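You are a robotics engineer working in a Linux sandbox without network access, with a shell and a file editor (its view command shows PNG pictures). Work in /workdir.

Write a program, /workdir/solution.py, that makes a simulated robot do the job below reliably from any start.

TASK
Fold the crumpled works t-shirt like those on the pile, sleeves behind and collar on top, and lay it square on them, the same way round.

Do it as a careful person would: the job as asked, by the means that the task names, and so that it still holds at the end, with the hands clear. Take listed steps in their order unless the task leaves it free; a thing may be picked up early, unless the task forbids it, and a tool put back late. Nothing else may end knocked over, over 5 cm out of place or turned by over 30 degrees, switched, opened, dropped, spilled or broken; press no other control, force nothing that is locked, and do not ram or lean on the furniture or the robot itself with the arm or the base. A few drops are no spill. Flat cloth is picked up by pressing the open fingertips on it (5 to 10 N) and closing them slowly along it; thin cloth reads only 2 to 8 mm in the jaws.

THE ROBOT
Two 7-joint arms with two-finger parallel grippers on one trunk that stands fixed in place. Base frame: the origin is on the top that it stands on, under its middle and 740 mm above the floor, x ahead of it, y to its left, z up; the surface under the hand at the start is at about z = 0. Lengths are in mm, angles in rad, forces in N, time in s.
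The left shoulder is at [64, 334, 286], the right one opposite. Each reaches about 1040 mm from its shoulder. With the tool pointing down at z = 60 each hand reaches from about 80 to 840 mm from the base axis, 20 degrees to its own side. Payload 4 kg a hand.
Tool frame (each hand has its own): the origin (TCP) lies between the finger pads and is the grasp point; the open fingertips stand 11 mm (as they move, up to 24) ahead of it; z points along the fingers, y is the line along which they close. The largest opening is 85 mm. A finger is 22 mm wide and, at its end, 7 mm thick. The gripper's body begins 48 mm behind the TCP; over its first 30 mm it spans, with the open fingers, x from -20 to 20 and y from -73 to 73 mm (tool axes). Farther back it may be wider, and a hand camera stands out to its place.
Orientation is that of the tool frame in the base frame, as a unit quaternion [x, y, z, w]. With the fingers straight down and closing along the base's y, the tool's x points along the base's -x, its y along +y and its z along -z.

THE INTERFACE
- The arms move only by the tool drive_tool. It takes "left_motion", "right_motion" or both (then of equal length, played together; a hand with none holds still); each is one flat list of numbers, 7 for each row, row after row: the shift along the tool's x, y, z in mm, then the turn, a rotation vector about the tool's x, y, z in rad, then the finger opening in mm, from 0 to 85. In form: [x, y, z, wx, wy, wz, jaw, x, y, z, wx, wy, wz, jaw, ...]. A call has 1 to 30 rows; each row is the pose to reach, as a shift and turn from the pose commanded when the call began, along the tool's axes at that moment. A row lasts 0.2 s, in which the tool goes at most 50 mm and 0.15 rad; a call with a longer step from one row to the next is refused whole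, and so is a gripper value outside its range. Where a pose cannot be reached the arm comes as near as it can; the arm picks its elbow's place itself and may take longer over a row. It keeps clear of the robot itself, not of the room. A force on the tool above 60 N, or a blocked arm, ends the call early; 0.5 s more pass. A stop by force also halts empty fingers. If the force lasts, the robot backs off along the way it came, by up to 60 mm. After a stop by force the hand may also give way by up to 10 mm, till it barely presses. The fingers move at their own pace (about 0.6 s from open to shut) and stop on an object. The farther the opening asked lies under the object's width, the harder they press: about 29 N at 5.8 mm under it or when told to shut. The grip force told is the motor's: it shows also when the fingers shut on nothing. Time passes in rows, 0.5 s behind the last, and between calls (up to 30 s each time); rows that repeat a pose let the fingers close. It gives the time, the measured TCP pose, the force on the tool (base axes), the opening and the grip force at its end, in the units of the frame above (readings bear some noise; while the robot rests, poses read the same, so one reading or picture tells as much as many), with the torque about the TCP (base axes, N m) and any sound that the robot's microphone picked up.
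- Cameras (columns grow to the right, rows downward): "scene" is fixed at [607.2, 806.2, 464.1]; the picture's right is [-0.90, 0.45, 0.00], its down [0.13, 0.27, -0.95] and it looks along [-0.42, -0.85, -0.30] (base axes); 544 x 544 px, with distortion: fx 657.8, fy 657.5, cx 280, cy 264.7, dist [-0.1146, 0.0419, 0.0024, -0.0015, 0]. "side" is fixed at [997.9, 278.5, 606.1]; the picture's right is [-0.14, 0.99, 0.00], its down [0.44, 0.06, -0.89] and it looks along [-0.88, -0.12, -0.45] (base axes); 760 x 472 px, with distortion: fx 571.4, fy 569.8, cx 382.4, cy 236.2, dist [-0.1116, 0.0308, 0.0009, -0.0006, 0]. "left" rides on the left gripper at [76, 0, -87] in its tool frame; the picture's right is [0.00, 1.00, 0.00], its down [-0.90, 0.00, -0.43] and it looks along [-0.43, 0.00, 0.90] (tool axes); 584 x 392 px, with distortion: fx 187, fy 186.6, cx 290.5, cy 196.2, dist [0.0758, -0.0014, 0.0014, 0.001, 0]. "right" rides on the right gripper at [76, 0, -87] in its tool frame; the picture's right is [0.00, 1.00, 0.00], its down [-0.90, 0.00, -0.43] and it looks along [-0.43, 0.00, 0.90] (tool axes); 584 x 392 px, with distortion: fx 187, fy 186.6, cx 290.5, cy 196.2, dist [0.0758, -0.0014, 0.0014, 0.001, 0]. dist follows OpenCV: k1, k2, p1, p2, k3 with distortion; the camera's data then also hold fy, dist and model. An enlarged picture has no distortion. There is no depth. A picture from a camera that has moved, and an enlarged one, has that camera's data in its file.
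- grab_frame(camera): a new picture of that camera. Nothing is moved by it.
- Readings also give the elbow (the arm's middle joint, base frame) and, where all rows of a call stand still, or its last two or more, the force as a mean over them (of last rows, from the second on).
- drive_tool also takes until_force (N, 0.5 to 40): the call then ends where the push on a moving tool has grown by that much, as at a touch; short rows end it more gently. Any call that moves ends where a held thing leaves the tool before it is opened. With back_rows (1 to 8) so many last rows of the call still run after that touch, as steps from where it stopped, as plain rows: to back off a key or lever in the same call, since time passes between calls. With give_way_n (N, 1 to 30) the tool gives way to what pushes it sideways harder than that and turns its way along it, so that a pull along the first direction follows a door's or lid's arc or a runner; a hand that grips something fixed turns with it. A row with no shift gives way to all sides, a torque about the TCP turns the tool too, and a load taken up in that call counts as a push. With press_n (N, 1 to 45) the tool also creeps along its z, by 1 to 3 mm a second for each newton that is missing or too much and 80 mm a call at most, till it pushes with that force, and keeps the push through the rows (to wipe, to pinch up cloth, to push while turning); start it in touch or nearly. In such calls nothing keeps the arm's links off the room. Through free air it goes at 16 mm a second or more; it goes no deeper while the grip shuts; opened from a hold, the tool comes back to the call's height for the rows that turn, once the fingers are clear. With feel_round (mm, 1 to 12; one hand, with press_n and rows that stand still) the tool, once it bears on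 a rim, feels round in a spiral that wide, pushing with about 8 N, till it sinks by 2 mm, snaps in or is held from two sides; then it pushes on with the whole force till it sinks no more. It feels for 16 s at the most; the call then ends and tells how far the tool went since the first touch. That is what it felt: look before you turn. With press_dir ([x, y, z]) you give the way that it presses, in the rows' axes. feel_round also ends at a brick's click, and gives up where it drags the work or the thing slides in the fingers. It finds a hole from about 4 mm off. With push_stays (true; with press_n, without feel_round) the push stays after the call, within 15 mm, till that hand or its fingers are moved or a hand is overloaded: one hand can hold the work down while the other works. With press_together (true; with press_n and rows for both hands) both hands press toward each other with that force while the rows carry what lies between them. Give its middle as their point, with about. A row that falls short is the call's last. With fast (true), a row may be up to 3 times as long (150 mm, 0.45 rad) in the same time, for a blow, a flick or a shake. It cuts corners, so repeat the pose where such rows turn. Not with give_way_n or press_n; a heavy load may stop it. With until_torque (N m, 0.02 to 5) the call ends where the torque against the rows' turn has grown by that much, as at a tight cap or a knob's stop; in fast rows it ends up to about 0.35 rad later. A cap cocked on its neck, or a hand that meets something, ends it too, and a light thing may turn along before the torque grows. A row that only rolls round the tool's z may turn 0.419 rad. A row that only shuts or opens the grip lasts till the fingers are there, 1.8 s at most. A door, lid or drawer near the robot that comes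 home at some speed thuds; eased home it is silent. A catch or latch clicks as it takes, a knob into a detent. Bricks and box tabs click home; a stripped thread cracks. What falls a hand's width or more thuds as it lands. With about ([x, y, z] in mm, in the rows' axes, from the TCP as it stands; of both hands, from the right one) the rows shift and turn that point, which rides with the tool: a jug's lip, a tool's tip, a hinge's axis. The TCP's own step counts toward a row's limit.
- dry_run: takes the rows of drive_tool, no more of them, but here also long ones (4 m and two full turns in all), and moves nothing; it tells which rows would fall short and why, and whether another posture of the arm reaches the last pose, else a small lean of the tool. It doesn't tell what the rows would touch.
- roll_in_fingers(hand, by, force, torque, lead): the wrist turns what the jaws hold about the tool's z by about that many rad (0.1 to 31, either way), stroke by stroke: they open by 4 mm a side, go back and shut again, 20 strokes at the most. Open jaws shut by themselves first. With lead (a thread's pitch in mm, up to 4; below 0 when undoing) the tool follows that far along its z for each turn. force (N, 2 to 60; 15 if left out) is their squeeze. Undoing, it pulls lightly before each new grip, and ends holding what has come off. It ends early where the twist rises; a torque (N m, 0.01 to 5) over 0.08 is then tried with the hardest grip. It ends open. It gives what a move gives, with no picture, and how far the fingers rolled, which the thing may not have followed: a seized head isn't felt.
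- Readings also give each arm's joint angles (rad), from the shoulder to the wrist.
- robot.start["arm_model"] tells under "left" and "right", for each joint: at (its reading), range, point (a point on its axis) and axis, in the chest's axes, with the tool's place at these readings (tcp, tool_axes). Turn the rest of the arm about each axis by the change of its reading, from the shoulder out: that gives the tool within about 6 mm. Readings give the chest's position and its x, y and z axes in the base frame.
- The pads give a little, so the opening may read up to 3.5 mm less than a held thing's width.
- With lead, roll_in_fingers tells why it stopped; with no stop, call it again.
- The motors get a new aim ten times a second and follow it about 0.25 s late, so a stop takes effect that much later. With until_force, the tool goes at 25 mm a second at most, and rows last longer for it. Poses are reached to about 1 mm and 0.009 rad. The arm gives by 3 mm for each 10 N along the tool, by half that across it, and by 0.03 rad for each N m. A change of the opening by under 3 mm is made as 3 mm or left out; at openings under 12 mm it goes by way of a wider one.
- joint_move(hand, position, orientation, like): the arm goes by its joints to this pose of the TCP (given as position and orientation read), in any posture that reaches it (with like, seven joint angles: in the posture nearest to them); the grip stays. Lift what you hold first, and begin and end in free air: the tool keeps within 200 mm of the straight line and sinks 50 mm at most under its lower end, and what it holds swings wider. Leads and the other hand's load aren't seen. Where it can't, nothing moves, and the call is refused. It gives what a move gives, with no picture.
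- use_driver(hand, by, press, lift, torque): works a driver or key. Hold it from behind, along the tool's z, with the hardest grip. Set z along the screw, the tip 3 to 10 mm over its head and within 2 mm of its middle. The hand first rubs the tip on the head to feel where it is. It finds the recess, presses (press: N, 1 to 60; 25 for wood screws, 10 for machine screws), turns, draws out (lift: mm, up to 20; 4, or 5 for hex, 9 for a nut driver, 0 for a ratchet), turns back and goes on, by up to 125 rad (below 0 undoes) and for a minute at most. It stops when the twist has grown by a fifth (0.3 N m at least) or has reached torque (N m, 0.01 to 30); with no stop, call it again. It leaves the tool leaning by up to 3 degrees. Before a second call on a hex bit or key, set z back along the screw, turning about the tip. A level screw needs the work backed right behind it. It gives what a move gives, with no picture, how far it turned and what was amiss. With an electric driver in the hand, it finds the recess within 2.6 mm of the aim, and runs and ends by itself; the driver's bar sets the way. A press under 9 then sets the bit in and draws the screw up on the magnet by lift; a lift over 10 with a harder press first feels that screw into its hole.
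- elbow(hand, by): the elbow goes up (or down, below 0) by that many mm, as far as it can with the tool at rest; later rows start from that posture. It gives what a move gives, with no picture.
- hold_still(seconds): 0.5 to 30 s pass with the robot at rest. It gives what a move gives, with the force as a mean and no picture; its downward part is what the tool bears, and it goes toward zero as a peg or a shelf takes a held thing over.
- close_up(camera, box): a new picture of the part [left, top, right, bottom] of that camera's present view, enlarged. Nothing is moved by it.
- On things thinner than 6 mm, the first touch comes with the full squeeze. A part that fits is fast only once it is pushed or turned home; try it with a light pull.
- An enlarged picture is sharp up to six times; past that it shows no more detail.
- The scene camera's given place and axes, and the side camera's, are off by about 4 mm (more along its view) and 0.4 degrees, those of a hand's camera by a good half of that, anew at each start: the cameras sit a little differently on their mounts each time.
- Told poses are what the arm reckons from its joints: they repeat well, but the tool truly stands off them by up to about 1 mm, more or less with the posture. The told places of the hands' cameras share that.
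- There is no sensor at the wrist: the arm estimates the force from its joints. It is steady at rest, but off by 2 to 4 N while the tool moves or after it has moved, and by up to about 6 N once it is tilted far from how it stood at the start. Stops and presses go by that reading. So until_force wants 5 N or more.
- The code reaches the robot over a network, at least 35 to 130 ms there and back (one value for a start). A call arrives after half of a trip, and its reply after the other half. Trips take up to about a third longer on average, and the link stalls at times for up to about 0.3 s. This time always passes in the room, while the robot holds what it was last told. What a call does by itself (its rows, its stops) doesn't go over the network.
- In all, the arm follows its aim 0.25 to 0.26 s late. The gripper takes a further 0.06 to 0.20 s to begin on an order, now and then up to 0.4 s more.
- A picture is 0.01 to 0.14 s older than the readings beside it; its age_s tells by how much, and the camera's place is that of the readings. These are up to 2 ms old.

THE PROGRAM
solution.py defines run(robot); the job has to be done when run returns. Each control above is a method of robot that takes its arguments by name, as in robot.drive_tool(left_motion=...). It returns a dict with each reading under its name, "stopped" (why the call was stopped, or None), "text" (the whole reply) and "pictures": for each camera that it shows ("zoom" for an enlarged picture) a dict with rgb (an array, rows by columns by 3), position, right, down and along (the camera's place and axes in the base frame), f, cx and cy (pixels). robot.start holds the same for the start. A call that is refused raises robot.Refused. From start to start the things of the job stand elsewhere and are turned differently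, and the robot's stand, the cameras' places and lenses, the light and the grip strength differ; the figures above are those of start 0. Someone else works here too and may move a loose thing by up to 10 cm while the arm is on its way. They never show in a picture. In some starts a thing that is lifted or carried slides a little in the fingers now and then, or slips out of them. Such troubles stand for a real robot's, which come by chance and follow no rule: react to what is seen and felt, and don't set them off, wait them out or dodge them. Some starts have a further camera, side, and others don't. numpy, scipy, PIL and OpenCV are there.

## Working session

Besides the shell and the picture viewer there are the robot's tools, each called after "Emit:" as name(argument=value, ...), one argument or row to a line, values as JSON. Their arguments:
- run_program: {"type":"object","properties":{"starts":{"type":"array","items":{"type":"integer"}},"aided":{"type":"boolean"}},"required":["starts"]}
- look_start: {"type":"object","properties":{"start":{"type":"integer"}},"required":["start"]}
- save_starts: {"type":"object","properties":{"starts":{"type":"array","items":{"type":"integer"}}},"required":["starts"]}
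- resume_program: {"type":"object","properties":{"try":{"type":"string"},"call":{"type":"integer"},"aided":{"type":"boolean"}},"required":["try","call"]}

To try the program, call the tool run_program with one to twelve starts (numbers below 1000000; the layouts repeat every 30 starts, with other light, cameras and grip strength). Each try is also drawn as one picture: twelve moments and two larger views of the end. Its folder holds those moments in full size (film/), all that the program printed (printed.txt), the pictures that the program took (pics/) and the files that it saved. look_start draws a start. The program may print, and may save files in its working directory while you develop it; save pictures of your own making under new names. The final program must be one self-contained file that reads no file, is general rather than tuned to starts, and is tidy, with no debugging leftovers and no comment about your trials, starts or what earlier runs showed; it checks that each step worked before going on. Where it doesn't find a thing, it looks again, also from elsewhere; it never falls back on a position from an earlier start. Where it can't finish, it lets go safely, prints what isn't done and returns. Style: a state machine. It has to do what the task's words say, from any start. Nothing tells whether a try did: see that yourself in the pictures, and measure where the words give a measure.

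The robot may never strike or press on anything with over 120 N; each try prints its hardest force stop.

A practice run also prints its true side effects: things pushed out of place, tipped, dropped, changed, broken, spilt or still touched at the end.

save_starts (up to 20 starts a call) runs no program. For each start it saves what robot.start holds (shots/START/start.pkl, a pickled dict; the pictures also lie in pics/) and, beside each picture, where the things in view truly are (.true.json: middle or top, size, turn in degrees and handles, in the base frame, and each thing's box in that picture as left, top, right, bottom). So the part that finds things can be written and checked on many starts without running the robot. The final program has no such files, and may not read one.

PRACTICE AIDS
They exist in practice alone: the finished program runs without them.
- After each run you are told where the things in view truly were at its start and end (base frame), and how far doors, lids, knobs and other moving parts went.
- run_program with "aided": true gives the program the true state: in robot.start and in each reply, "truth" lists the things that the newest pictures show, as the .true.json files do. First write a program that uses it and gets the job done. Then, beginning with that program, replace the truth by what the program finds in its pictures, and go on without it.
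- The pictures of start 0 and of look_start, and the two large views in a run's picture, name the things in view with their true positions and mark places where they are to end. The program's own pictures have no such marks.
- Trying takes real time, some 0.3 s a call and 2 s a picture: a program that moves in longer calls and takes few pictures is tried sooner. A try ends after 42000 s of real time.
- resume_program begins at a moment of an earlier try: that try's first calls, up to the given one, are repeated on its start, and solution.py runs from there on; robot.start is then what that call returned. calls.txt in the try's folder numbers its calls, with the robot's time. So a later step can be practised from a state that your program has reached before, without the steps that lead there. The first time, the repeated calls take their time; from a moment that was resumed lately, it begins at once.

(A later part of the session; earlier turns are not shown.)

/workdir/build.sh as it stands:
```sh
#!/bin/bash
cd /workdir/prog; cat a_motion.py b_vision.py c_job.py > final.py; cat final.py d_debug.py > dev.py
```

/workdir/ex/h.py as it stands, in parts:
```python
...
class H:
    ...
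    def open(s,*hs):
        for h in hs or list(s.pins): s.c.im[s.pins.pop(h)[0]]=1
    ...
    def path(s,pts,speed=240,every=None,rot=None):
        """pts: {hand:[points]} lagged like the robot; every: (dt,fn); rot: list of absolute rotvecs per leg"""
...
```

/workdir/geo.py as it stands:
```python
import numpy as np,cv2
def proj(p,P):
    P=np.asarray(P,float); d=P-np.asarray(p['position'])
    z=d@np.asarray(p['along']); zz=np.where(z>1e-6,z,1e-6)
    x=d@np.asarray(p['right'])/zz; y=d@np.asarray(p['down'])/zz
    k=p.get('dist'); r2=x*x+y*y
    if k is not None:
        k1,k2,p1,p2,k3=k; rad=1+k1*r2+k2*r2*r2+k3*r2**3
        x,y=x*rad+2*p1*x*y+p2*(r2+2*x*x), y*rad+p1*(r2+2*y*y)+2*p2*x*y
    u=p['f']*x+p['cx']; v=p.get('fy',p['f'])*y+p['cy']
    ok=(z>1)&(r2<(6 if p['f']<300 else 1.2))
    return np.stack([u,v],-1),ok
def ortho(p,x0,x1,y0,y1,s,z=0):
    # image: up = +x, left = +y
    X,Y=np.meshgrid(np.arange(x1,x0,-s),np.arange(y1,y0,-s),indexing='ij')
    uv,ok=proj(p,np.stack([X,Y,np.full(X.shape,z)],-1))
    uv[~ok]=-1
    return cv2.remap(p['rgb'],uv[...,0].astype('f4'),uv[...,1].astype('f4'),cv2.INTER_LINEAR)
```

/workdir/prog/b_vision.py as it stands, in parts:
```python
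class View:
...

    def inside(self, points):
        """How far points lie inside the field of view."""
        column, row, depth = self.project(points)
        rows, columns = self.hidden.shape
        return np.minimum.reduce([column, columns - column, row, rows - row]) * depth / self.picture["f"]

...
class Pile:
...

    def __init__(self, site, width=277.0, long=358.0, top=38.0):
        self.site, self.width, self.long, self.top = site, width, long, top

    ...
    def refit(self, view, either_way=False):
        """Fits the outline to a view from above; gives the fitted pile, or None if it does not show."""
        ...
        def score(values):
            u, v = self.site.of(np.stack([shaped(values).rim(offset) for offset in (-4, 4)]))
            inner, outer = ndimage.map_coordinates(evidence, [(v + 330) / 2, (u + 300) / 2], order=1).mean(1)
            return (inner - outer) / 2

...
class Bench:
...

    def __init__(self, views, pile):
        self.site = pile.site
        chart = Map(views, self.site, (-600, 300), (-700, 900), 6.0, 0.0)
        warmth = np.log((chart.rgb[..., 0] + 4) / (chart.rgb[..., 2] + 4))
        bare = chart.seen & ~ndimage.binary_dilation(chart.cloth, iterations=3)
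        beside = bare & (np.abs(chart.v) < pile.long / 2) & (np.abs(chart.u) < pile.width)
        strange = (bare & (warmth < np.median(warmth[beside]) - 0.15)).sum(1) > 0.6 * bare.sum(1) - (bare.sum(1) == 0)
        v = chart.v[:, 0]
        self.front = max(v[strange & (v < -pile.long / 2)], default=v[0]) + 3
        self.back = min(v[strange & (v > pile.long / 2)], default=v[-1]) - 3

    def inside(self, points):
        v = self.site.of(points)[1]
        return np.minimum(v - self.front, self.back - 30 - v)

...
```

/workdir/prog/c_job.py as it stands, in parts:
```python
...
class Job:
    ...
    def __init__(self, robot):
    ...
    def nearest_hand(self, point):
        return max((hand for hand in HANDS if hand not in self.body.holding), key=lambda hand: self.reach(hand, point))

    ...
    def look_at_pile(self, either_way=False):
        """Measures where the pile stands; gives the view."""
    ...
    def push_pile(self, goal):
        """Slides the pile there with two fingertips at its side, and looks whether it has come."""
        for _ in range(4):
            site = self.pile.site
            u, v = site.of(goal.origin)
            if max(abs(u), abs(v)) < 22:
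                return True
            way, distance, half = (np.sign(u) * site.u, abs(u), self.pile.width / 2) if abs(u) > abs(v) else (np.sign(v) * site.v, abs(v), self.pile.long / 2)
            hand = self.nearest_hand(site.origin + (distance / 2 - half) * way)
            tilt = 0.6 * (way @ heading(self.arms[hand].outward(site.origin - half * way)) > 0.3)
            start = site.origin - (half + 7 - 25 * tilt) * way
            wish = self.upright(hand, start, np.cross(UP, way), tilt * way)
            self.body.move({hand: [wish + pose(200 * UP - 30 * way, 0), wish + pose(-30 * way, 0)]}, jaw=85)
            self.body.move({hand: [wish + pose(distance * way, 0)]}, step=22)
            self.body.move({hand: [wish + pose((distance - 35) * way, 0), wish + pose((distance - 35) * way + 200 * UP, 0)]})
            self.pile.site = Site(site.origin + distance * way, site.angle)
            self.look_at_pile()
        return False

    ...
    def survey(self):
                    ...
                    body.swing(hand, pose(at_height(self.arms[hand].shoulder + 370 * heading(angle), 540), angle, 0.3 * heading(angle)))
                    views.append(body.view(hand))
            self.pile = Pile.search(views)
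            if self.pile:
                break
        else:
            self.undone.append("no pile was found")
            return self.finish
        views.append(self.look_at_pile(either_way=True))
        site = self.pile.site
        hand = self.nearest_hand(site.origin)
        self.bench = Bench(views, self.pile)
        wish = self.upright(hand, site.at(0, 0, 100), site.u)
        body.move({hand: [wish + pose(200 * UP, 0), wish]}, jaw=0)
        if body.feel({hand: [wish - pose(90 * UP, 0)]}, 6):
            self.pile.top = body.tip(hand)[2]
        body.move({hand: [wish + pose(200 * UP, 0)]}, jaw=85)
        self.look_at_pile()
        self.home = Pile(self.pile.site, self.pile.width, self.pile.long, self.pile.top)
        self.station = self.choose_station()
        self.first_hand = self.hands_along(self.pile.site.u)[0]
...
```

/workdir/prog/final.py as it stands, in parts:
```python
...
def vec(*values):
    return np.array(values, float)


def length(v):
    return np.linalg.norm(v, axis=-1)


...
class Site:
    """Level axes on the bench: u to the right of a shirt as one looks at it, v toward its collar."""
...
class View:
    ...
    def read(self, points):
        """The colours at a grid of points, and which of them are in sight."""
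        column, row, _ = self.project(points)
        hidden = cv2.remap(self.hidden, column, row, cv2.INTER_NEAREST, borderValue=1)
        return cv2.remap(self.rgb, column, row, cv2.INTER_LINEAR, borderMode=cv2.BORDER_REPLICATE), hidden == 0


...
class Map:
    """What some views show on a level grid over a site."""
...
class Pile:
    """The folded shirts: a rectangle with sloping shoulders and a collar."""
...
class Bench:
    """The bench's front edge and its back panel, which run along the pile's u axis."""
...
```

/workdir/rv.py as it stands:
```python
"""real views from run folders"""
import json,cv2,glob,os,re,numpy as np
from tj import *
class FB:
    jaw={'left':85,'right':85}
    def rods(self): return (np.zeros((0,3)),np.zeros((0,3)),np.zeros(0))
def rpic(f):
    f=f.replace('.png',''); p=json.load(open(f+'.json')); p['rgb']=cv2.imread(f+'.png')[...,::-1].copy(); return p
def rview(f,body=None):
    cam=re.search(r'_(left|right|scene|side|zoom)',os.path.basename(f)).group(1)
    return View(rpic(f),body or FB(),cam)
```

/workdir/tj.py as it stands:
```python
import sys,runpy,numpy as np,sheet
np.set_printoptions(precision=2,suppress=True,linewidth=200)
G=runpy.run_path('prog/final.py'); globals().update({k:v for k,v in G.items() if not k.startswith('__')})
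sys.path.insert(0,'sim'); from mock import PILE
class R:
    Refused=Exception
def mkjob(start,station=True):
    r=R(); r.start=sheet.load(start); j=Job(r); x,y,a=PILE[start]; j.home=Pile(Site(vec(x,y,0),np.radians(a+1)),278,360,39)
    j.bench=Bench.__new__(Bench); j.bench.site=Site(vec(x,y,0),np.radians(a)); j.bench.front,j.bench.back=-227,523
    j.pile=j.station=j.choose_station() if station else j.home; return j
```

View /workdir/v/a.png

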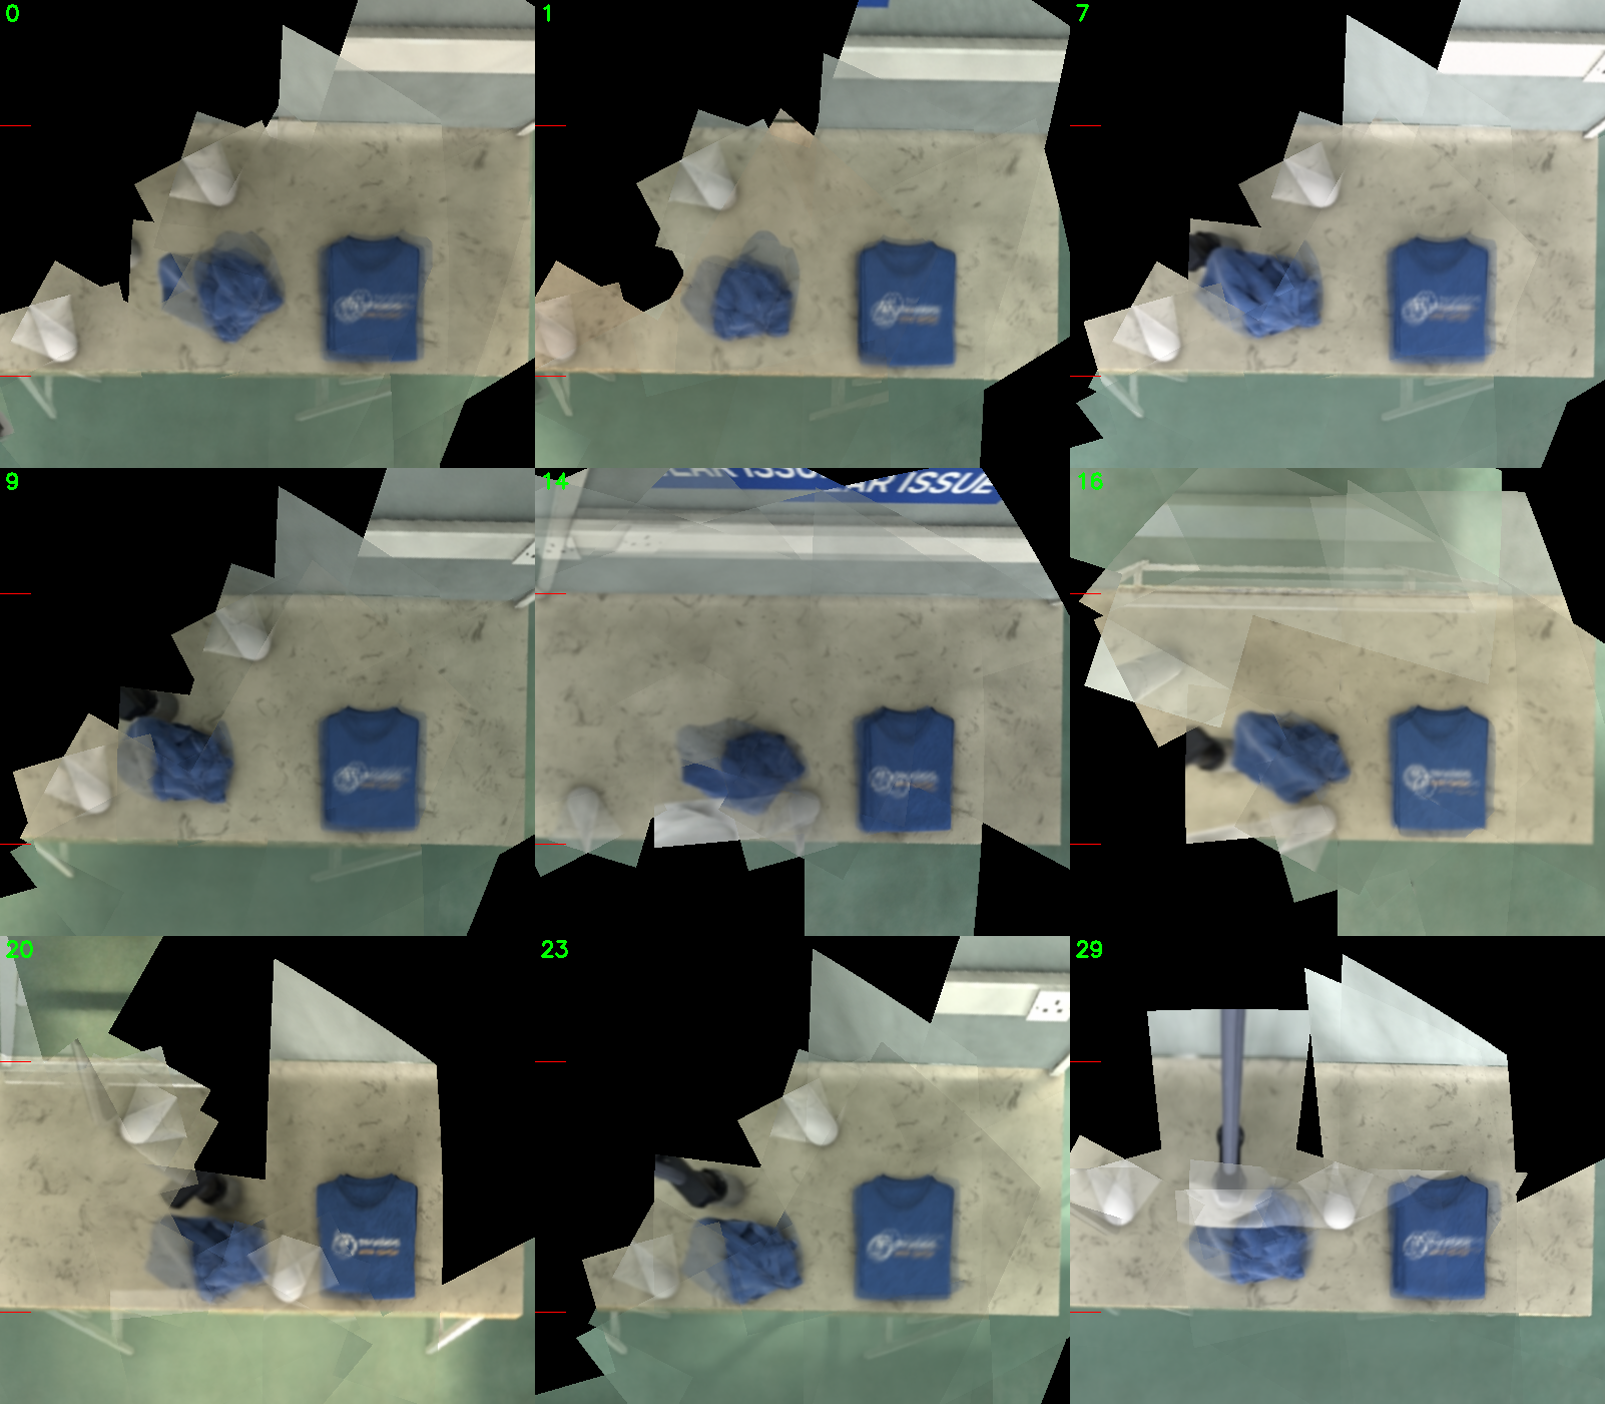

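```bash
cd /workdir; python3 - <<'EOF'
import sys; sys.path.insert(0,'/workdir')
from rv import *
for s in (0,1,7,9,14,16,20,23,29):
    L=open(f'runs/010_start{s}/log.txt').read().split('\n')
    fs=sorted(glob.glob(f'runs/010_start{s}/pics/*.png'))
    fs=[f for f in fs if not os.path.basename(f).startswith('000') and ('left' in f or 'right' in f)]
    # view used by first refit
    i=[k for k,l in enumerate(L) if 'refit' in l][0]; npic=sum(' pic left' in l or ' pic right' in l for l in L[:i])
    f=fs[npic-1]
    x,y,a=PILE[s]
    if s==20: x,y,a=-214,388,135
    pile=Pile(Site(vec(x,y,0),np.radians(a+1)))
    v=rview(f)
    ch=Map([v],pile.site,(-200,200),(-700,900),6.0,0.0)
    warmth = np.log((ch.rgb[..., 0] + 4) / (ch.rgb[..., 2] + 4))
    bare = ch.seen & ~ndimage.binary_dilation(ch.cloth, iterations=3)
    w=np.array([np.median(r[b]) if b.any() else np.nan for r,b in zip(warmth,bare)])
    print(s,os.path.basename(f),' '.join('%d:%.2f'%(vv,np.interp(vv,ch.v[:,0],w)) for vv in (-300,-245,-215,0,250,400,500,515,535,560,620)), 'bench',Bench([v],pile).front,Bench([v],pile).back)
EOF
```

```text
0 015_left.png -300:-0.04 -245:-0.04 -215:0.14 0:0.19 250:0.21 400:0.20 500:0.15 515:0.15 535:0.06 560:0.03 620:0.03 bench -223.0 539.0
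1 015_left.png -300:-0.10 -245:-0.09 -215:0.15 0:0.15 250:0.15 400:0.15 500:0.12 515:0.03 535:-0.02 560:-0.02 620:-0.02 bench -235.0 521.0
7 016_left.png -300:-0.11 -245:-0.10 -215:0.12 0:0.13 250:0.13 400:0.13 500:0.10 515:0.09 535:-0.03 560:-0.03 620:-0.03 bench -229.0 533.0
9 016_left.png -300:-0.11 -245:-0.10 -215:0.13 0:0.14 250:0.15 400:0.15 500:0.12 515:0.08 535:-0.03 560:-0.03 620:-0.03 bench -223.0 521.0
14 016_right.png -300:-0.11 -245:-0.11 -215:0.12 0:0.13 250:0.14 400:0.13 500:0.11 515:0.09 535:-0.03 560:-0.03 620:-0.03 bench -229.0 527.0
16 016_right.png -300:-0.01 -245:-0.00 -215:0.18 0:0.21 250:0.22 400:0.22 500:0.18 515:0.18 535:0.06 560:0.06 620:0.06 bench -223.0 539.0
20 021_left.png -300:0.14 -245:0.15 -215:0.25 0:0.23 250:0.24 400:0.23 500:0.18 515:0.18 535:0.06 560:0.06 620:0.06 bench -697.0 527.0
23 015_left.png -300:-0.08 -245:-0.08 -215:0.15 0:0.16 250:0.17 400:0.16 500:0.14 515:0.11 535:-0.00 560:-0.01 620:-0.00 bench -229.0 527.0
29 016_left.png -300:-0.11 -245:-0.11 -215:0.12 0:0.13 250:0.13 400:0.13 500:0.11 515:0.03 535:-0.03 560:-0.03 620:-0.03 bench -223.0 521.0
```

```bash
cd /workdir; ls /tmp/m*.txt /tmp/mock/1_1 2>/dev/null | head -40; sed -n '/== inspect/,$p' /tmp/m1_1.txt | cut -c1-200 | head -40; grep '^==' /tmp/m7_0.txt | cut -c1-90
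```

```text
/tmp/m1.txt
/tmp/m1_1.txt
/tmp/m23.txt
/tmp/m7.txt
/tmp/m7_0.txt

/tmp/mock/1_1:
film.png
m.pkl
p001_scene.png
p002_right.png
p003_left.png
p004_side.png
p005_scene.png
p006_side.png
p007_left.png
p008_left.png
p009_right.png
p010_right.png
p011_left.png
p012_left.png
p013_right.png
p014_left.png
p015_scene.png
p016_side.png
p017_right.png
p018_left.png
p019_left.png
p020_scene.png
p021_side.png
p022_left.png
p023_scene.png
p024_scene.png
p025_side.png
p026_left.png
p027_scene.png
p028_scene.png
p029_side.png
p030_left.png
p031_left.png
== inspect t=177.7 span=693.3 drop=490.0 at=-10.0 holding=[] pile=Pile([538.28 359.67],45.9,276x360,39)
  HELD {}
   #92 drive 17  t=181.7 real=271 | l [510, 341, 440] w85.0 F[0, 1, 0] q[2.5, -0.5, 1.8, 1.0, 0.6, 1.9, -1.2] | r [426, -463, 330] w85.0 F[1, 0, -1] q[-1.0, 0.3, -0.8, 1.5, 0.2, 1.5, 0.1]
   #93 pic left [[475.0, 397.0, 39.0], [488.0, 478.0, 51.0], [555.0, 249.0, 38.0], [502.0, 367.0, 56.0]] [455.0, 456.0, 55.0] 0 118.34618377685547 [538.0, 359.0, 29.0] 46
  find_logo(Map) -> <1284>
== return_pile t=181.7 span=693.3 drop=490.0 at=-10.0 holding=[] pile=Pile([538.28 359.67],45.9,276x360,39)
  HELD {}
!! t=183.4 left falls short by 6 in row 6 [ 3.02 -0.53  2.05  2.19  1.16  1.24 -2.5 ]
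   #94 drive 11  t=184.1 real=278 | l [429, 250, 161] w85.0 F[0, 0, 1] q[3.0, -0.5, 2.1, 2.2, 1.2, 1.2, -2.5]
!! t=184.2 left falls short by 11 in row 0 [ 3.02 -0.7   2.03  2.24  1.3   1.31 -2.68]
   #95 drive 4  t=184.9 real=280 | l [430, 260, 121] w85.0 F[-1, 0, 0] q[3.0, -0.7, 2.0, 2.2, 1.3, 1.3, -2.7]
   #96 elbow 0 {'hand': 'left', 'by': 58.78094793579805} t=187.1 real=287 | l [430, 259, 120] w85.0 F[1, 0, 0] q[2.9, -1.2, 1.5, 2.2, 1.4, 2.0, -2.9]
   #97 drive 3  t=188.3 real=289 | l [428, 250, 1] w85.0 F[0, 0, 0] q[3.0, -1.5, 1.7, 2.3, 1.7, 2.0, -3.0]
   #98 drive 10  t=190.9 real=296 | l [581, 396, -1] w85.0 F[1, 0, 0] q[2.5, -1.4, 1.8, 2.1, 2.0, 1.7, -2.2]
   #99 drive 6  t=192.7 real=300 | l [557, 379, 199] w85.0 F[0, 1, 0] q[2.5, -1.1, 1.4, 2.0, 1.6, 1.8, -2.1]
!! t=193.6 left falls short by 9 in row 4 [ 2.47 -0.89  1.44  0.84  1.19  2.01 -1.1 ]
   #100 drive 6  t=194.4 real=305 | l [606, 448, 383] w85.0 F[-1, 0, 0] q[2.5, -0.9, 1.4, 0.8, 1.2, 2.0, -1.1]
   #101 elbow 0 {'hand': 'left', 'by': 92.30704754434794} t=196.6 real=310 | l [609, 447, 384] w85.0 F[0, 0, 0] q[2.5, -0.9, 1.4, 0.8, 1.2, 2.0, -1.1]
!! t=196.7 left falls short by 14 in row 0 [ 2.51 -0.83  1.57  0.63  1.13  2.01 -0.93]
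   #102 drive 1  t=197.4 real=313 | l [618, 465, 421] w85.0 F[1, 0, 0] q[2.5, -0.8, 1.6, 0.6, 1.1, 2.0, -0.9]
   #103 pic left [[489.0, 404.0, 8.0], [486.0, 464.0, 58.0], [553.0, 261.0, 2.0], [532.0, 371.0, 20.0]] [439.0, 446.0, 38.0] 0 96.05921936035156 [663.0, 489.0, 29.0] 46
  refit(View, False) -> None
   #104 drive 12  t=200.7 real=321 | l [573, 487, 471] w85.0 F[0, 0, 0] q[2.4, -0.7, 1.6, 0.7, 1.0, 2.0, 0.7]
   #105 pic left [[491.0, 402.0, 11.0], [485.0, 459.0, 58.0], [553.0, 260.0, 2.0], [530.0, 370.0, 19.0]] [441.0, 446.0, 39.0] 0 96.1530532836914 [663.0, 489.0, 29.0] 46
  refit(View, False) -> Pile([661.9 486.6],46.6,284x358,39)
  push_pile(Site) -> True
== finish t=200.7 span=693.3 drop=490.0 at=-10.0 holding=[] pile=Pile([661.9 486.6],46.6,284x358,39)
  HELD {}
   #106 drive 1  t=201.8 real=324 | l [573, 487, 471] w85.0 F[1, 0, -1] q[2.4, -0.7, 1.6, 0.7, 1.0, 2.0, 0.7] | r [426, -464, 330] w85.0 F[-1, -1, 0] q[-1.0, 0.3, -0.8, 1.5, 0.2, 1.5, 0.1]
The shirt lies folded on the pile.
bench -223.0 527.0 home Pile([671.43 496.86],45.9,279x360,39) station Pile([539.81 360.96],45.9,279x360,39)
end t=203 real=327
== pick_up t=30.7 span=None drop=None at=None holding=[] pile=Pile([529.93 356.08],46.0,27
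== take_lowest t=44.8 span=None drop=None at=None holding=['right'] pile=Pile([529.93 356.
== examine t=63.3 span=None drop=None at=None holding=['right', 'left'] pile=Pile([529.93 
== take_sleeve t=71.1 span=765.3 drop=420.0 at=120.0 holding=['right', 'left'] pile=Pile([
== examine t=87.5 span=765.3 drop=420.0 at=120.0 holding=['right', 'left'] pile=Pile([529.
== spread t=95.2 span=615.3 drop=470.0 at=-100.0 holding=['right', 'left'] pile=Pile([529.
== fold_across t=105.9 span=615.3 drop=470.0 at=-100.0 holding=[] pile=Pile([529.93 356.08
== fold_sides t=130.9 span=615.3 drop=470.0 at=-100.0 holding=[] pile=Pile([529.93 356.08]
== inspect t=156.1 span=615.3 drop=470.0 at=-100.0 holding=[] pile=Pile([529.93 356.08],46
== return_pile t=160.2 span=615.3 drop=470.0 at=-100.0 holding=[] pile=Pile([529.93 356.08
== finish t=160.2 span=615.3 drop=470.0 at=-100.0 holding=[] pile=Pile([529.93 356.08],46.
```

```bash
cd /workdir; wc -l sim/*.py; sed -n 1,200p sim/mock.py | cut -c1-220
```

```text
  229 sim/cloth.py
  139 sim/jit.py
  232 sim/mock.py
  600 total
import sys,os,time,pickle,copy,numpy as np,cv2
H=os.path.dirname(os.path.abspath(__file__)); sys.path[:0]=[H,H+'/..',H+'/../src']
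from scipy.spatial.transform import Rotation as Rot
from cloth import *
from base0 import Arm
from geo import proj
A=np.array; Z=A([0,0,1.])
PILE={0:(600,426,45),1:(671,497,45),2:(565,391,45),7:(530,356,45),9:(565,320,45),10:(127,-576,-90),14:(177,-626,-90),16:(426,-459,-45),20:(-356,530,135),23:(459,285,45),26:(494,249,45),29:(123,626,90)}
for k,l in {0:(3,17),1:(4,5,6,19,22),2:(21,),7:(8,11,12,13,15,18,24,27),14:(25,28)}.items():
    for i in l: PILE[i]=PILE[k]
def tipoff(j): return 24-13*(j/85)**2.2
def segd(a,b,c,d):
    e1,e2,q=b-a,d-c,a-c; aa,bb,cc,dd,ee=(e1*e1).sum(-1)+1e-9,(e1*e2).sum(-1),(e2*e2).sum(-1)+1e-9,(e1*q).sum(-1),(e2*q).sum(-1)
    u=np.clip((bb*ee-cc*dd)/(aa*cc-bb*bb+1e-6),0,1); w=np.clip((bb*u+ee)/cc,0,1); u=np.clip((bb*w-dd)/aa,0,1)
    return np.linalg.norm(q+u[...,None]*e1-w[...,None]*e2,axis=-1)
MAST=[(A([0,0,0.]),A([0,0,60.]),47),(A([-90,0,105.]),A([75,0,105.]),24),(A([-10,0,110.]),A([-185,0,740.]),17),(A([-185,0,740.]),A([-170,0,950.]),17)]
def tube(a,b,r,n=8):
    d=b-a+1e-3; L=np.linalg.norm(d); d/=L; u=np.cross(d,[.3,.5,.8]); u/=np.linalg.norm(u); w=np.cross(d,u); t=np.arange(n)*2*np.pi/n; ring=np.outer(np.cos(t),u)+np.outer(np.sin(t),w)
    rs=[(-.9*r,0.),(-.6*r,.75*r)]+[(x,r) for x in np.linspace(0,L,int(L/40)+2)]+[(L+.6*r,.75*r),(L+.9*r,0.)]
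    V=np.vstack([a+d*x+ring*q for x,q in rs]); i=np.arange(n); j=(i+1)%n
    return V,np.vstack([np.c_[i,j,j+n]+k*n for k in range(len(rs)-1)]+[np.c_[i,j+n,i+n]+k*n for k in range(len(rs)-1)])
def crossings(c):
    from scipy.spatial import cKDTree
    x=c.x[:,:3].astype(float); P=cKDTree(x[c.E].mean(1)).sparse_distance_matrix(cKDTree(x[c.T].mean(1)),40,output_type='ndarray'); E,T=c.E[P['i']],c.T[P['j']]
    ok=~(E[:,:,None]==T[:,None,:]).any((1,2)); E,T=E[ok],T[ok]; o=x[E[:,0]]; d=x[E[:,1]]-o; e1=x[T[:,1]]-x[T[:,0]]; e2=x[T[:,2]]-x[T[:,0]]; h=np.cross(d,e2); f=1/((e1*h).sum(1)+1e-12); w=o-x[T[:,0]]
    u=f*(w*h).sum(1); q=np.cross(w,e1); v=f*(d*q).sum(1); t=f*(e2*q).sum(1); return int(((u>0)&(v>0)&(u+v<1)&(t>0)&(t<1)).sum())
def heap(seed,kw):
    f=f'{H}/heap_{seed}_{int(sum(np.ravel(np.hstack([np.ravel(v) for v in kw.get("G",GEO).values()]))**2))}_{kw.get("sp",24)}.npy'
    if os.path.exists(f): return np.load(f)
    c=Cloth(**kw); rs=np.random.RandomState(seed); box=A([mkbox((0,0,-50),0,(3000,3000,50),.9)]); c.x[:,2]+=5
    i=c.corners[3]; c.x[:,:2]-=c.x[i,:2]; c.im[i]=0
    for k in range(1050):
        c.v[i,:3]=[0,0,400] if k<250 else [0,0,0] if k<400 else [200*np.cos(k/20+seed),200*np.sin(k/20+seed),-250] if k<740 else np.clip((A([260,0,120 if k<820 else 4])+c.x[:,:3].mean(0)*[1,1,0]-c.x[i,:3])*5,-250,250)
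        if k>950: c.im[i]=1
        if 250<k<400: c.v*=np.float32(.95)
        c.advance(box,None)
        if k%100==0: print(k,crossings(c),end='; ')
    x=c.x.copy(); x[:,:2]-=x[:,:2].mean(0); np.save(f,x); return x
class Refused(Exception): pass
class Mock:
    Refused=Refused
    def __init__(s,start,seed=0,out='/tmp/mock',aided=False,kw={}):
        import sheet; os.chdir(H+'/..'); d=sheet.load(start%30); s.out=out; os.makedirs(out,exist_ok=True); s.aided=aided; s.rs=np.random.RandomState(seed+start)
        s.arm={h:Arm(d['arm_model'][h],A(d['chest position'])) for h in('left','right')}; s.q={h:a.q0.copy() for h,a in s.arm.items()}; s.qa=copy.deepcopy(s.q)
        s.cmd={h:a.fk(a.q0)[:2] for h,a in s.arm.items()}; s.jaw={h:85. for h in s.arm}; s.jc=dict(s.jaw); s.held={h:None for h in s.arm}; s.F={h:np.zeros(3) for h in s.arm}
        x,y,a=PILE[start%30]; s.o=A([x,y,0.]); s.a=np.radians(a); s.U=A([np.cos(s.a),np.sin(s.a),0]); s.V=np.cross(Z,s.U); s.pile=s.o.copy(); s.pa=s.a+np.radians(1)
        s.c=Cloth(**kw); t=[t for t in sheet.truth(start%30) if t['name']=='works t-shirt'][0]; x=heap(seed,kw)
        x[:,:3]=Rot.from_euler('z',np.angle(complex(*(A(t['own_corners'][3])-t['centre'])[:2])/complex(*x[s.c.corners[3],:2]))).apply(x[:,:3])+[*t['centre'][:2],0]; s.c.x[:]=x
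        s.t=0.; s.cams={k:{a:b for a,b in p.items() if a!='rgb'} for k,p in d['pictures'].items()}; s.rays={}; s.warn={}; s.film=[]; s.n=0; s.prev=None; s.pen={h:0. for h in s.arm}; s.calm=100; s.armed={h:True for h in s
        s.slip=None
        s.start=s.reply(); s.start['arm_model']=d['arm_model']; s.start['pictures']={k:s.picture(k) for k in s.cams}; s.cpu=time.process_time(); os.chdir(out)
    def caps(s):
        out=list(MAST)
        for h,a in s.arm.items():
            p,R,P,_=a.fk(s.qa[h]); T=lambda *v:p+R@A(v,float); j=s.jaw[h]/2
            out+=[(P[0]*[1,1,0],P[1],46),(P[1],P[3],48),(P[3],P[5],42),(P[5],T(0,0,-95),42),(T(0,-j*.5-25,-62),T(0,j*.5+25,-62),19),(T(30,0,-105),T(76,0,-97),19),(T(-52,-30,-150),T(-52,30,-150),20),
                  (T(0,j+9,-45),T(0,j+5,tipoff(2*j)-8),8),(T(0,-j-9,-45),T(0,-j-5,tipoff(2*j)-8),8)]
        return [A(x,float) for x in zip(*out)]
    def support(s,p):
        q=p-s.pile; U=A([np.cos(s.pa),np.sin(s.pa),0])
        if abs(q@U)<139 and abs(q@np.cross(Z,U))<179: return 37.
        q=p-s.o; return 0. if -1125<q@s.U<475 and -227<q@s.V<523 else -740.
    def note(s,k,v):
        if v<0 and (k not in s.warn or v<s.warn[k]-10): s.warn[k]=v; print(f'!! t={s.t:.1f} {k} {v:.0f}')
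    def tick(s):
        c=s.c; s.t+=.01; pose={}
        for h,a in s.arm.items():
            s.qa[h]=s.qa[h]+(s.q[h]-s.qa[h])*.07; p,R=pose[h]=a.fk(s.qa[h])[:2]; j0=s.jaw[h]
            s.jaw[h]=j=j0+np.clip(max(s.jc[h],3.+min(len(s.held[h][0])*.3,8) if s.held[h] else 0)-j0,-1.4,1.4)
            if s.jc[h]<10 and j<j0 and s.held[h] is None and s.armed[h]:
                s.armed[h]=False; L=(c.x[:,:3]-p)@R; tip=tipoff(j)+7; ins=lambda L,w:(abs(L[:,0])<w)&(abs(L[:,1])<j/2+4)&(L[:,2]>-30)&(L[:,2]<tip)
                ids=set(np.nonzero(ins(L,14))[0])
                for w in([1/3]*3,[.5,.5,0],[0,.5,.5],[.5,0,.5]):
                    for t in c.T[ins(np.einsum('k,ikj->ij',A(w),L[c.T]),8)]:
                        if not ids&set(t): ids.add(t[np.argmin(abs(L[t,0])+.3*abs(L[t,1])+np.maximum(L[t,2]-tip,0))])
                ids=A([i for i in ids if c.im[i]>0],int)
                if len(ids): s.held[h]=(ids,L[ids],j); c.im[ids]=0
            if s.jc[h]>=10: s.armed[h]=True
            if s.held[h] and s.jc[h]>=10 and j>s.held[h][2]*0+14 and j>j0: c.im[s.held[h][0]]=1; s.held[h]=None
            if s.held[h]:
                ids,L,js=s.held[h]; k=max(j/js,.3); L=L*[1,k,1]; L[:,2]-=(1-k)*np.maximum(min(js/2,25)-abs(L[:,1])/k,0)*.7*(L[:,2]>8)
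                w=p+L@R.T; w[:,2]=np.maximum(w[:,2],np.minimum(c.x[ids,2],s.support(p)+1.3)); c.v[ids,:3]=(w-c.x[ids,:3])*100
            tips=[p+R@A([x,y*(j/2+3),tipoff(j)]) for x in(-11,11) for y in(-1,1)]; lo=min(tips,key=lambda t:t[2]); sup=s.support(lo)
            if sup>0 and lo[2]<28:
                U=A([np.cos(s.pa),np.sin(s.pa),0]); V=np.cross(Z,U); q=lo-s.pile; du,dv=139-abs(q@U),179-abs(q@V); s.pile-=U*np.sign(q@U)*du if du<dv else V*np.sign(q@V)*dv; sup=0
            s.pen[h]=max(0,sup+2-lo[2]); s.F[h]=s.F[h]*.8+.2*(Z*s.pen[h]*3.3+(c.force[s.held[h][0]].sum(0)*[4,4,1] if s.held[h] and hasattr(c,'force') else 0))
        a,b,r=s.caps(); vel=(a+b)*50-s.prev if s.prev is not None else 0*a; s.prev=(a+b)*50
        if round(s.t*100)%10==0:
            for k,h in((4,'left'),(13,'right')):
                i=np.arange(k+1,k+9); o=np.r_[0:4,(13 if k==4 else 4):(22 if k==4 else 13)]; D=segd(a[i,None],b[i,None],a[o],b[o])-r[i,None]-r[o]
                s.note(h+' vs robot',D.min()); s.note(h+' vs own base',(segd(a[i[2:]],b[i[2:]],a[k],b[k])-r[i[2:]]-r[k]).min())
                pts=np.vstack([a[i]+(b[i]-a[i])*t for t in np.linspace(0,1,5)]); rr=np.tile(r[i],5); v=(pts-s.o)@s.V; u=(pts-s.o)@s.U
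                s.note(h+' vs panel',np.where((u>-1160)&(u<510),np.maximum(abs(v-520)-25,pts[:,2]-460)-rr,9).min())
                s.note(h+' vs table',min(p[2]-q-s.support(p) for p,q in zip(pts,rr) if q>10)); s.note(h+' tip force',12-s.pen[h])
        near=(np.linalg.norm(vel,axis=1)>2)&((np.minimum(a,b)-r[:,None]-20<c.x[:,:3].max(0))&(np.maximum(a,b)+r[:,None]+20>c.x[:,:3].min(0))).all(1)
        moving=np.abs(c.v).max()>15 or (near.any() and (segd(c.x[::3,None,:3],c.x[::3,None,:3],a[near],b[near])-r[near]).min()<35)
        s.calm=0 if moving else s.calm+1
        if s.calm<30:
            box=A([mkbox(s.o-325*s.U+148*s.V-20*Z,s.a,(800,375,20),.4),mkbox(s.pile+10*Z,s.pa,(139,179,27),.6),mkbox(s.o-325*s.U+543*s.V+230*Z,s.a,(800,20,230),.3),mkbox((0,0,-790),0,(3000,3000,50),.5)])
            m=r>10; c.advance(box,(a[m],b[m],vel[m],r[m]))
        if s.t>=getattr(s,'f0',0)+len(s.film)*.5: s.film.append((c.x[:,:3].copy(),a,b,r,s.pile.copy(),s.t))
    def wait(s,t):
        for _ in range(int(round(t*100))): s.tick()
    def enter(s): s.wait(min(30,time.process_time()-s.cpu)+.1)
    def leave(s,d): s.cpu=time.process_time(); return d
    def truth(s):
        x=s.c.x[:,:3].astype(float); return [dict(name='works t-shirt',centre=x.mean(0).round().tolist(),own_corners=x[s.c.corners].round().tolist(),neck=x[s.c.neck].round().tolist(),top_z=x[:,2].max(),lies_open=0),
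            dict(name='folded works t-shirt',centre=[*s.pile[:2].round().tolist(),29.],yaw=round(np.degrees(s.pa)))]
    def reply(s,stopped=None,text=''):
        d={'stopped':stopped,'text':text,'time':round(s.t,1),'pictures':{},'chest position':[0,0,285.9]}
        for h,a in s.arm.items():
            p,R,P,_=a.fk(s.qa[h]); d.update({h+'_position':(p+Z*s.pen[h]).round(1).tolist(),h+'_orientation':Rot.from_matrix(R).as_quat().round(3).tolist(),h+'_ft_force':(s.F[h]+s.rs.normal(0,.7,3)).round(1).tolist(),h+'
        if s.aided: d['truth']=s.truth()
        return d
    def solve(s,h,p,R,q,up=False):
        a=s.arm[h]; q,_=a.ik(p,R,q,up=up,n=40 if up else 12); t,Rr=a.fk(q)[:2]; return q,max(np.linalg.norm(t-p),Rot.from_matrix(R@Rr.T).magnitude()*100)
    def drive_tool(s,left_motion=None,right_motion=None,until_force=None,press_n=None,fast=False,**kw):
        M={h:A(m,float).reshape(-1,7) for h,m in(('left',left_motion),('right',right_motion)) if m is not None}; k=3 if fast else 1
        if len({len(m) for m in M.values()})>1: raise Refused('unequal')
        for m in M.values():
            r=Rot.from_rotvec(np.vstack([np.zeros(3),m[:,3:6]]))
            if len(m)>30 or np.linalg.norm(np.diff(np.vstack([np.zeros(3),m[:,:3]]),axis=0),axis=1).max()>50*k or (r[:-1].inv()*r[1:]).magnitude().max()>.15*k or m[:,6].min()<0 or m[:,6].max()>85: raise Refused('step too
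        s.enter(); base=dict(s.cmd); stop=None; text=''; F0={h:s.F[h].copy() for h in M}; creep={h:0. for h in M}
        for i in range(len(next(iter(M.values())))):
            q0=dict(s.q); q1={}; dur=.2; short=False
            for h,m in M.items():
                p0,R0=base[h]; p,R=p0+R0@m[i,:3],R0@Rot.from_rotvec(m[i,3:6]).as_matrix(); dist=np.linalg.norm(p+R[:,2]*creep[h]-s.cmd[h][0])
                if press_n: creep[h]+=np.clip((press_n-s.F[h][2])/3.3,-8,4)
                p=p+R[:,2]*creep[h]; q1[h],e=s.solve(h,p,R,s.q[h])
                if e>6: short=True; text=f'{h} falls short by {e:.0f} in row {i}'; print('!! t=%.1f'%s.t,text,q1[h].round(2)); p,R=s.arm[h].fk(q1[h])[:2]
                if dist<.5 and abs(m[i,6]-s.jc[h])>3: dur=max(dur,.4+abs(m[i,6]-s.jaw[h])/140)
                s.cmd[h]=(p,R); s.jc[h]=m[i,6]; dur=max(dur,np.abs(q1[h]-q0[h]).max()/(1.2*k),dist/25 if until_force else 0)
            n=int(round(dur*100))
            for t in range(n):
                for h in M: s.q[h]=q0[h]+(q1[h]-q0[h])*(t+1)/n
                s.tick()
                if any(np.linalg.norm(s.F[h]-F0[h])>(until_force or 60) for h in M): stop='force'; break
            if stop:
                for h in M: s.q[h]=s.qa[h].copy(); s.cmd[h]=s.arm[h].fk(s.q[h])[:2]
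            if stop or short: break
        s.wait(.5); return s.leave(s.reply(stop,text))
    def joint_move(s,hand,position,orientation,like=None):
        s.enter(); R=Rot.from_quat(orientation).as_matrix(); q,e=s.solve(hand,A(position,float),R,s.q[hand] if like is None else like,True)
        if e>4: s.cpu=time.process_time(); raise Refused('no way')
        q0=s.q[hand]; n=int(max(1,np.abs(q-q0).max()/.9)*100)
        for t in range(n): s.q[hand]=q0+(q-q0)*(t+1)/n; s.tick()
        s.cmd[hand]=(A(position,float),R); s.wait(.5); return s.leave(s.reply())
    def elbow(s,hand,by):
        s.enter(); p,R=s.cmd[hand]; a=s.arm[hand]
        for k in range(8):
            q0=s.q[hand]; q1,_=a.ik(p,R,q0,up=True,n=16); q1,_=a.ik(p,R,q1,up=False,n=8)
            for t in range(20): s.q[hand]=q0+(q1-q0)*(t+1)/20; s.tick()
        s.wait(.5); return s.leave(s.reply())
    def report(s):
        out={}
        for h,x in s.held.items():
            if x is not None:
                uv=s.c.uv[x[0],:2]; g=[]
                for q in uv:
                    if all(np.linalg.norm(q-r)>90 for r in g): g.append(q)
                out[h]=[uv[np.linalg.norm(uv-r,axis=1)<=90].mean(0).round().astype(int).tolist() for r in g]
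        return out
    def mark(s,name):
        s.marks=getattr(s,'marks',[])+[(name,s.t)]
        d={k:v for k,v in s.__dict__.items() if k not in('rays','film','start','job','prepare','saved')}; j=s.job
        d['J']=dict(home=j.home and (j.home.site.origin,j.home.site.angle),pile=j.pile and (j.pile.site.origin,j.pile.site.angle),station=j.station and (j.station.site.origin,j.station.site.angle),
            holding=list(j.body.holding),jaw=dict(j.body.jaw),bench=j.bench and (j.bench.front,j.bench.back),rest={k:v for k,v in j.__dict__.items() if isinstance(v,(str,int,float,np.number))},state=name)
        c=s.cpu; t=time.process_time(); pickle.dump(d,open(f'{s.out}/s{len(s.marks):02d}_{name}.pkl','wb')); s.cpu+=time.process_time()-t
    def prepare(s,job,G):
        s.job=job
        for kv in os.environ.get('SET','').split(';'):
            if kv: exec(kv,G,dict(job=job,m=s))
        if os.environ.get('FROM'):
            d=s.saved; J=d.pop('J'); out=s.out; s.__dict__.update(d); s.out=out; s.film=[]; s.f0=s.t; s.warn={}
            for k in('home','pile','station'): setattr(job,k,G['Pile'](G['Site'](*J[k])))
            job.bench=G['Bench'].__new__(G['Bench']); job.bench.site=job.home.site; job.bench.front,job.bench.back=J['bench']; job.__dict__.update(J['rest'])
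            job.body.holding=J['holding']; job.body.jaw=J['jaw']; job.body.reading=s.reply(); job.survey=getattr(job,J['state']); s.cpu=time.process_time()
    def hold_still(s,seconds): s.enter(); s.wait(seconds); return s.leave(s.reply())
    def camera(s,k):
        p=dict(s.cams[k])
        if k in s.arm:
            t,R=s.arm[k].fk(s.qa[k])[:2]; p.update(position=t+R@[76,0,-87],right=R[:,1],down=R@[-.9023,0,-.431],along=R@[-.431,0,.9023])
        return p
    def draw(s,p,W,Hh,state=None):
        key=(W,Hh,p['f'],p['cx'],p['cy'])
        if key not in s.rays:
            uv=np.stack(np.meshgrid(np.arange(W),np.arange(Hh)),-1).reshape(-1,1,2).astype('f4'); K=A([[p['f'],0,p['cx']],[0,p.get('fy',p['f']),p['cy']],[0,0,1]])
            r=cv2.undistortPointsIter(uv,K,A(p.get('dist',np.zeros(5)),float),None,None,(3,40,1e-6)).reshape(Hh,W,2)
            if len(s.rays)>8: s.rays={}
            s.rays[key]=r
        r=s.rays[key]; D=(r[...,:1]*p['right']+r[...,1:]*p['down']+p['along']).astype('f4'); o=A(p['position']); im=np.zeros((Hh,W,3),'f4')+[200,200,195]; dep=np.full((Hh,W),1e5)
        def plane(n,d,test,col):
            t=(d-o@n)/(D@n+1e-9); P=o+D*t[...,None]-s.o; m=(t>0)&(t<dep)&test(P@s.U,P@s.V,P[...,2]); dep[m]=t[m]; im[m]=col
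        plane(Z,-740,lambda u,v,z:abs(u)<6000,(88,125,108)); plane(Z,0,lambda u,v,z:(u>-1125)&(u<475)&(v>-227)&(v<523),(165,155,128))
        plane(s.V,s.o@s.V+523,lambda u,v,z:(u>-1125)&(u<475)&(z>0)&(z<460),(155,165,160)); plane(s.V,s.o@s.V+521,lambda u,v,z:(u>-560)&(u<-90)&(z>370)&(z<440),(45,75,150))
        x,a,b,rr,pile=state[:5] if state else (s.c.x[:,:3],*s.caps(),s.pile); c=s.c; Vs=[x]; Ts=[c.T]; col=[np.tile([58,85,145],(len(c.T),1))]; n=len(x)
        for i in range(len(a)):
            V,T=tube(a[i],b[i],rr[i]*(.85 if i>3 and (i-4)%9>2 else 1)); Vs.append(V); Ts.append(T+n); n+=len(V); col.append(np.tile((50,52,68) if i<4 else (205,205,205) if (i-4)%9<3 else (40,40,40),(len(T),1)))
        U=A([np.cos(s.pa),np.sin(s.pa),0]); Vv=np.cross(Z,U); gu,gv=np.meshgrid(np.r_[-139,np.linspace(-139,139,21),139],np.r_[-1,np.linspace(-1,1,15),1]); top=np.where(abs(gu)>70,179-(abs(gu)-70)*.5,179-15*np.sqrt(np.ma
        gv=np.where(gv>0,gv*top,gv*179); gz=np.zeros(gu.shape); gz[1:-1,1:-1]=37; V=(pile+gu[...,None]*U+gv[...,None]*Vv+gz[...,None]*Z).reshape(-1,3); i=(np.arange(16)[:,None]*23+np.arange(22)).ravel()
```

```bash
cd /workdir; python3 - <<'EOF'
import re
p='prog/b_vision.py'; s=open(p).read()
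a=s.index("    def __init__(self, views, pile):\n        self.site = pile.site"); b=s.index("    def inside(self, points):\n        v = self.site.of")
s=s[:a]+'''    def __init__(self, view, pile):
        self.site = pile.site
        chart = Map([view], self.site, (-200, 200), (-700, 900), 6.0, 0.0)
        tint = np.log((chart.rgb[..., :1] + 4) / (chart.rgb[..., 1:] + 4))
        bare = chart.seen & ~ndimage.binary_dilation(chart.cloth, iterations=3)
        usual = np.median(tint[bare & (np.abs(chart.v - pile.long / 2) < 150)], axis=0)
        strange = (bare & (length(tint - usual) > 0.1)).sum(1) > 0.6 * bare.sum(1) - ~chart.seen.any(1)
        v = chart.v[:, 0]
        self.front = max(v[strange & (v < -pile.long / 2)], default=v[0]) + 3
        self.back = min(v[strange & (v > pile.long / 2 + 60)], default=v[-1]) - 3

'''+s[b:]
s=s.replace("for offset in (-4, 4)]))","for offset in (-9, -1)]))").replace("width=277.0, long=358.0","width=280.0, long=362.0")
open(p,'w').write(s)
p='prog/c_job.py'; s=open(p).read()
s=s.replace('''        views.append(self.look_at_pile(either_way=True))
        site = self.pile.site
        hand = self.nearest_hand(site.origin)
        self.bench = Bench(views, self.pile)
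''','''        self.look_at_pile(either_way=True)
        site = self.pile.site
        hand = self.nearest_hand(site.origin)
''').replace('''        self.look_at_pile()
        self.home =''','''        view = self.look_at_pile()
        self.bench = Bench(view, self.pile)
        self.home =''')
open(p,'w').write(s)
EOF
./build.sh; python3 - <<'EOF'
import sys; sys.path.insert(0,'/workdir')
from rv import *
for s in (0,1,7,9,14,16,20,23,29):
    L=open(f'runs/010_start{s}/log.txt').read().split('\n')
    fs=sorted(glob.glob(f'runs/010_start{s}/pics/*.png'))
    fs=[f for f in fs if not os.path.basename(f).startswith('000') and ('left' in f or 'right' in f)]
    out=[]
    for i in [k for k,l in enumerate(L) if 'refit' in l][:2]:
        npic=sum(' pic left' in l or ' pic right' in l for l in L[:i]); f=fs[npic-1]
        x,y,a=PILE[s]
        if s==20: x,y,a=-214,388,135
        pile=Pile(Site(vec(x+10,y-8,0),np.radians(a+3)))
        v=rview(f); p=pile.refit(v); b=Bench(v,p)
        out.append(f'{p.site.origin[:2]-(x,y)} {np.degrees(p.site.angle)-a:.1f} {p.width:.0f}x{p.long:.0f} {b.front} {b.back}')
    print(s,' | '.join(out))
EOF
```

```text
0 [-3.15  4.96] 1.9 279x362 -223.0 527.0 | [-2.97  5.66] 1.6 281x362 -223.0 527.0
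1 [ 7.28 -0.81] 1.4 280x361 -223.0 521.0 | [ 7.38 -0.22] 1.6 281x362 -223.0 521.0
7 [-0.68 -0.55] 1.4 282x364 -223.0 527.0 | [-0.88 -1.32] 1.6 282x364 -223.0 527.0
9 [3.05 0.72] 1.0 280x360 -223.0 521.0 | [2.35 1.06] 0.7 279x360 -223.0 521.0
14 [-1.77 -3.11] 1.7 281x361 -223.0 521.0 | [-0.79 -2.89] 1.6 281x362 -223.0 521.0
16 [ 3.69 -1.44] 0.5 277x357 -223.0 521.0 | [ 4.32 -1.89] 0.5 277x356 -223.0 521.0
20 [1.11 0.75] 1.7 278x359 -223.0 527.0 | [1.23 1.07] 1.6 278x359 -223.0 521.0
23 [ 3.68 -0.64] 1.0 282x361 -223.0 521.0 | [4.02 0.5 ] 0.8 282x361 -223.0 521.0
29 [3.53 0.11] 1.4 278x359 -223.0 521.0 | [3.51 1.  ] 1.2 279x359 -223.0 515.0
```

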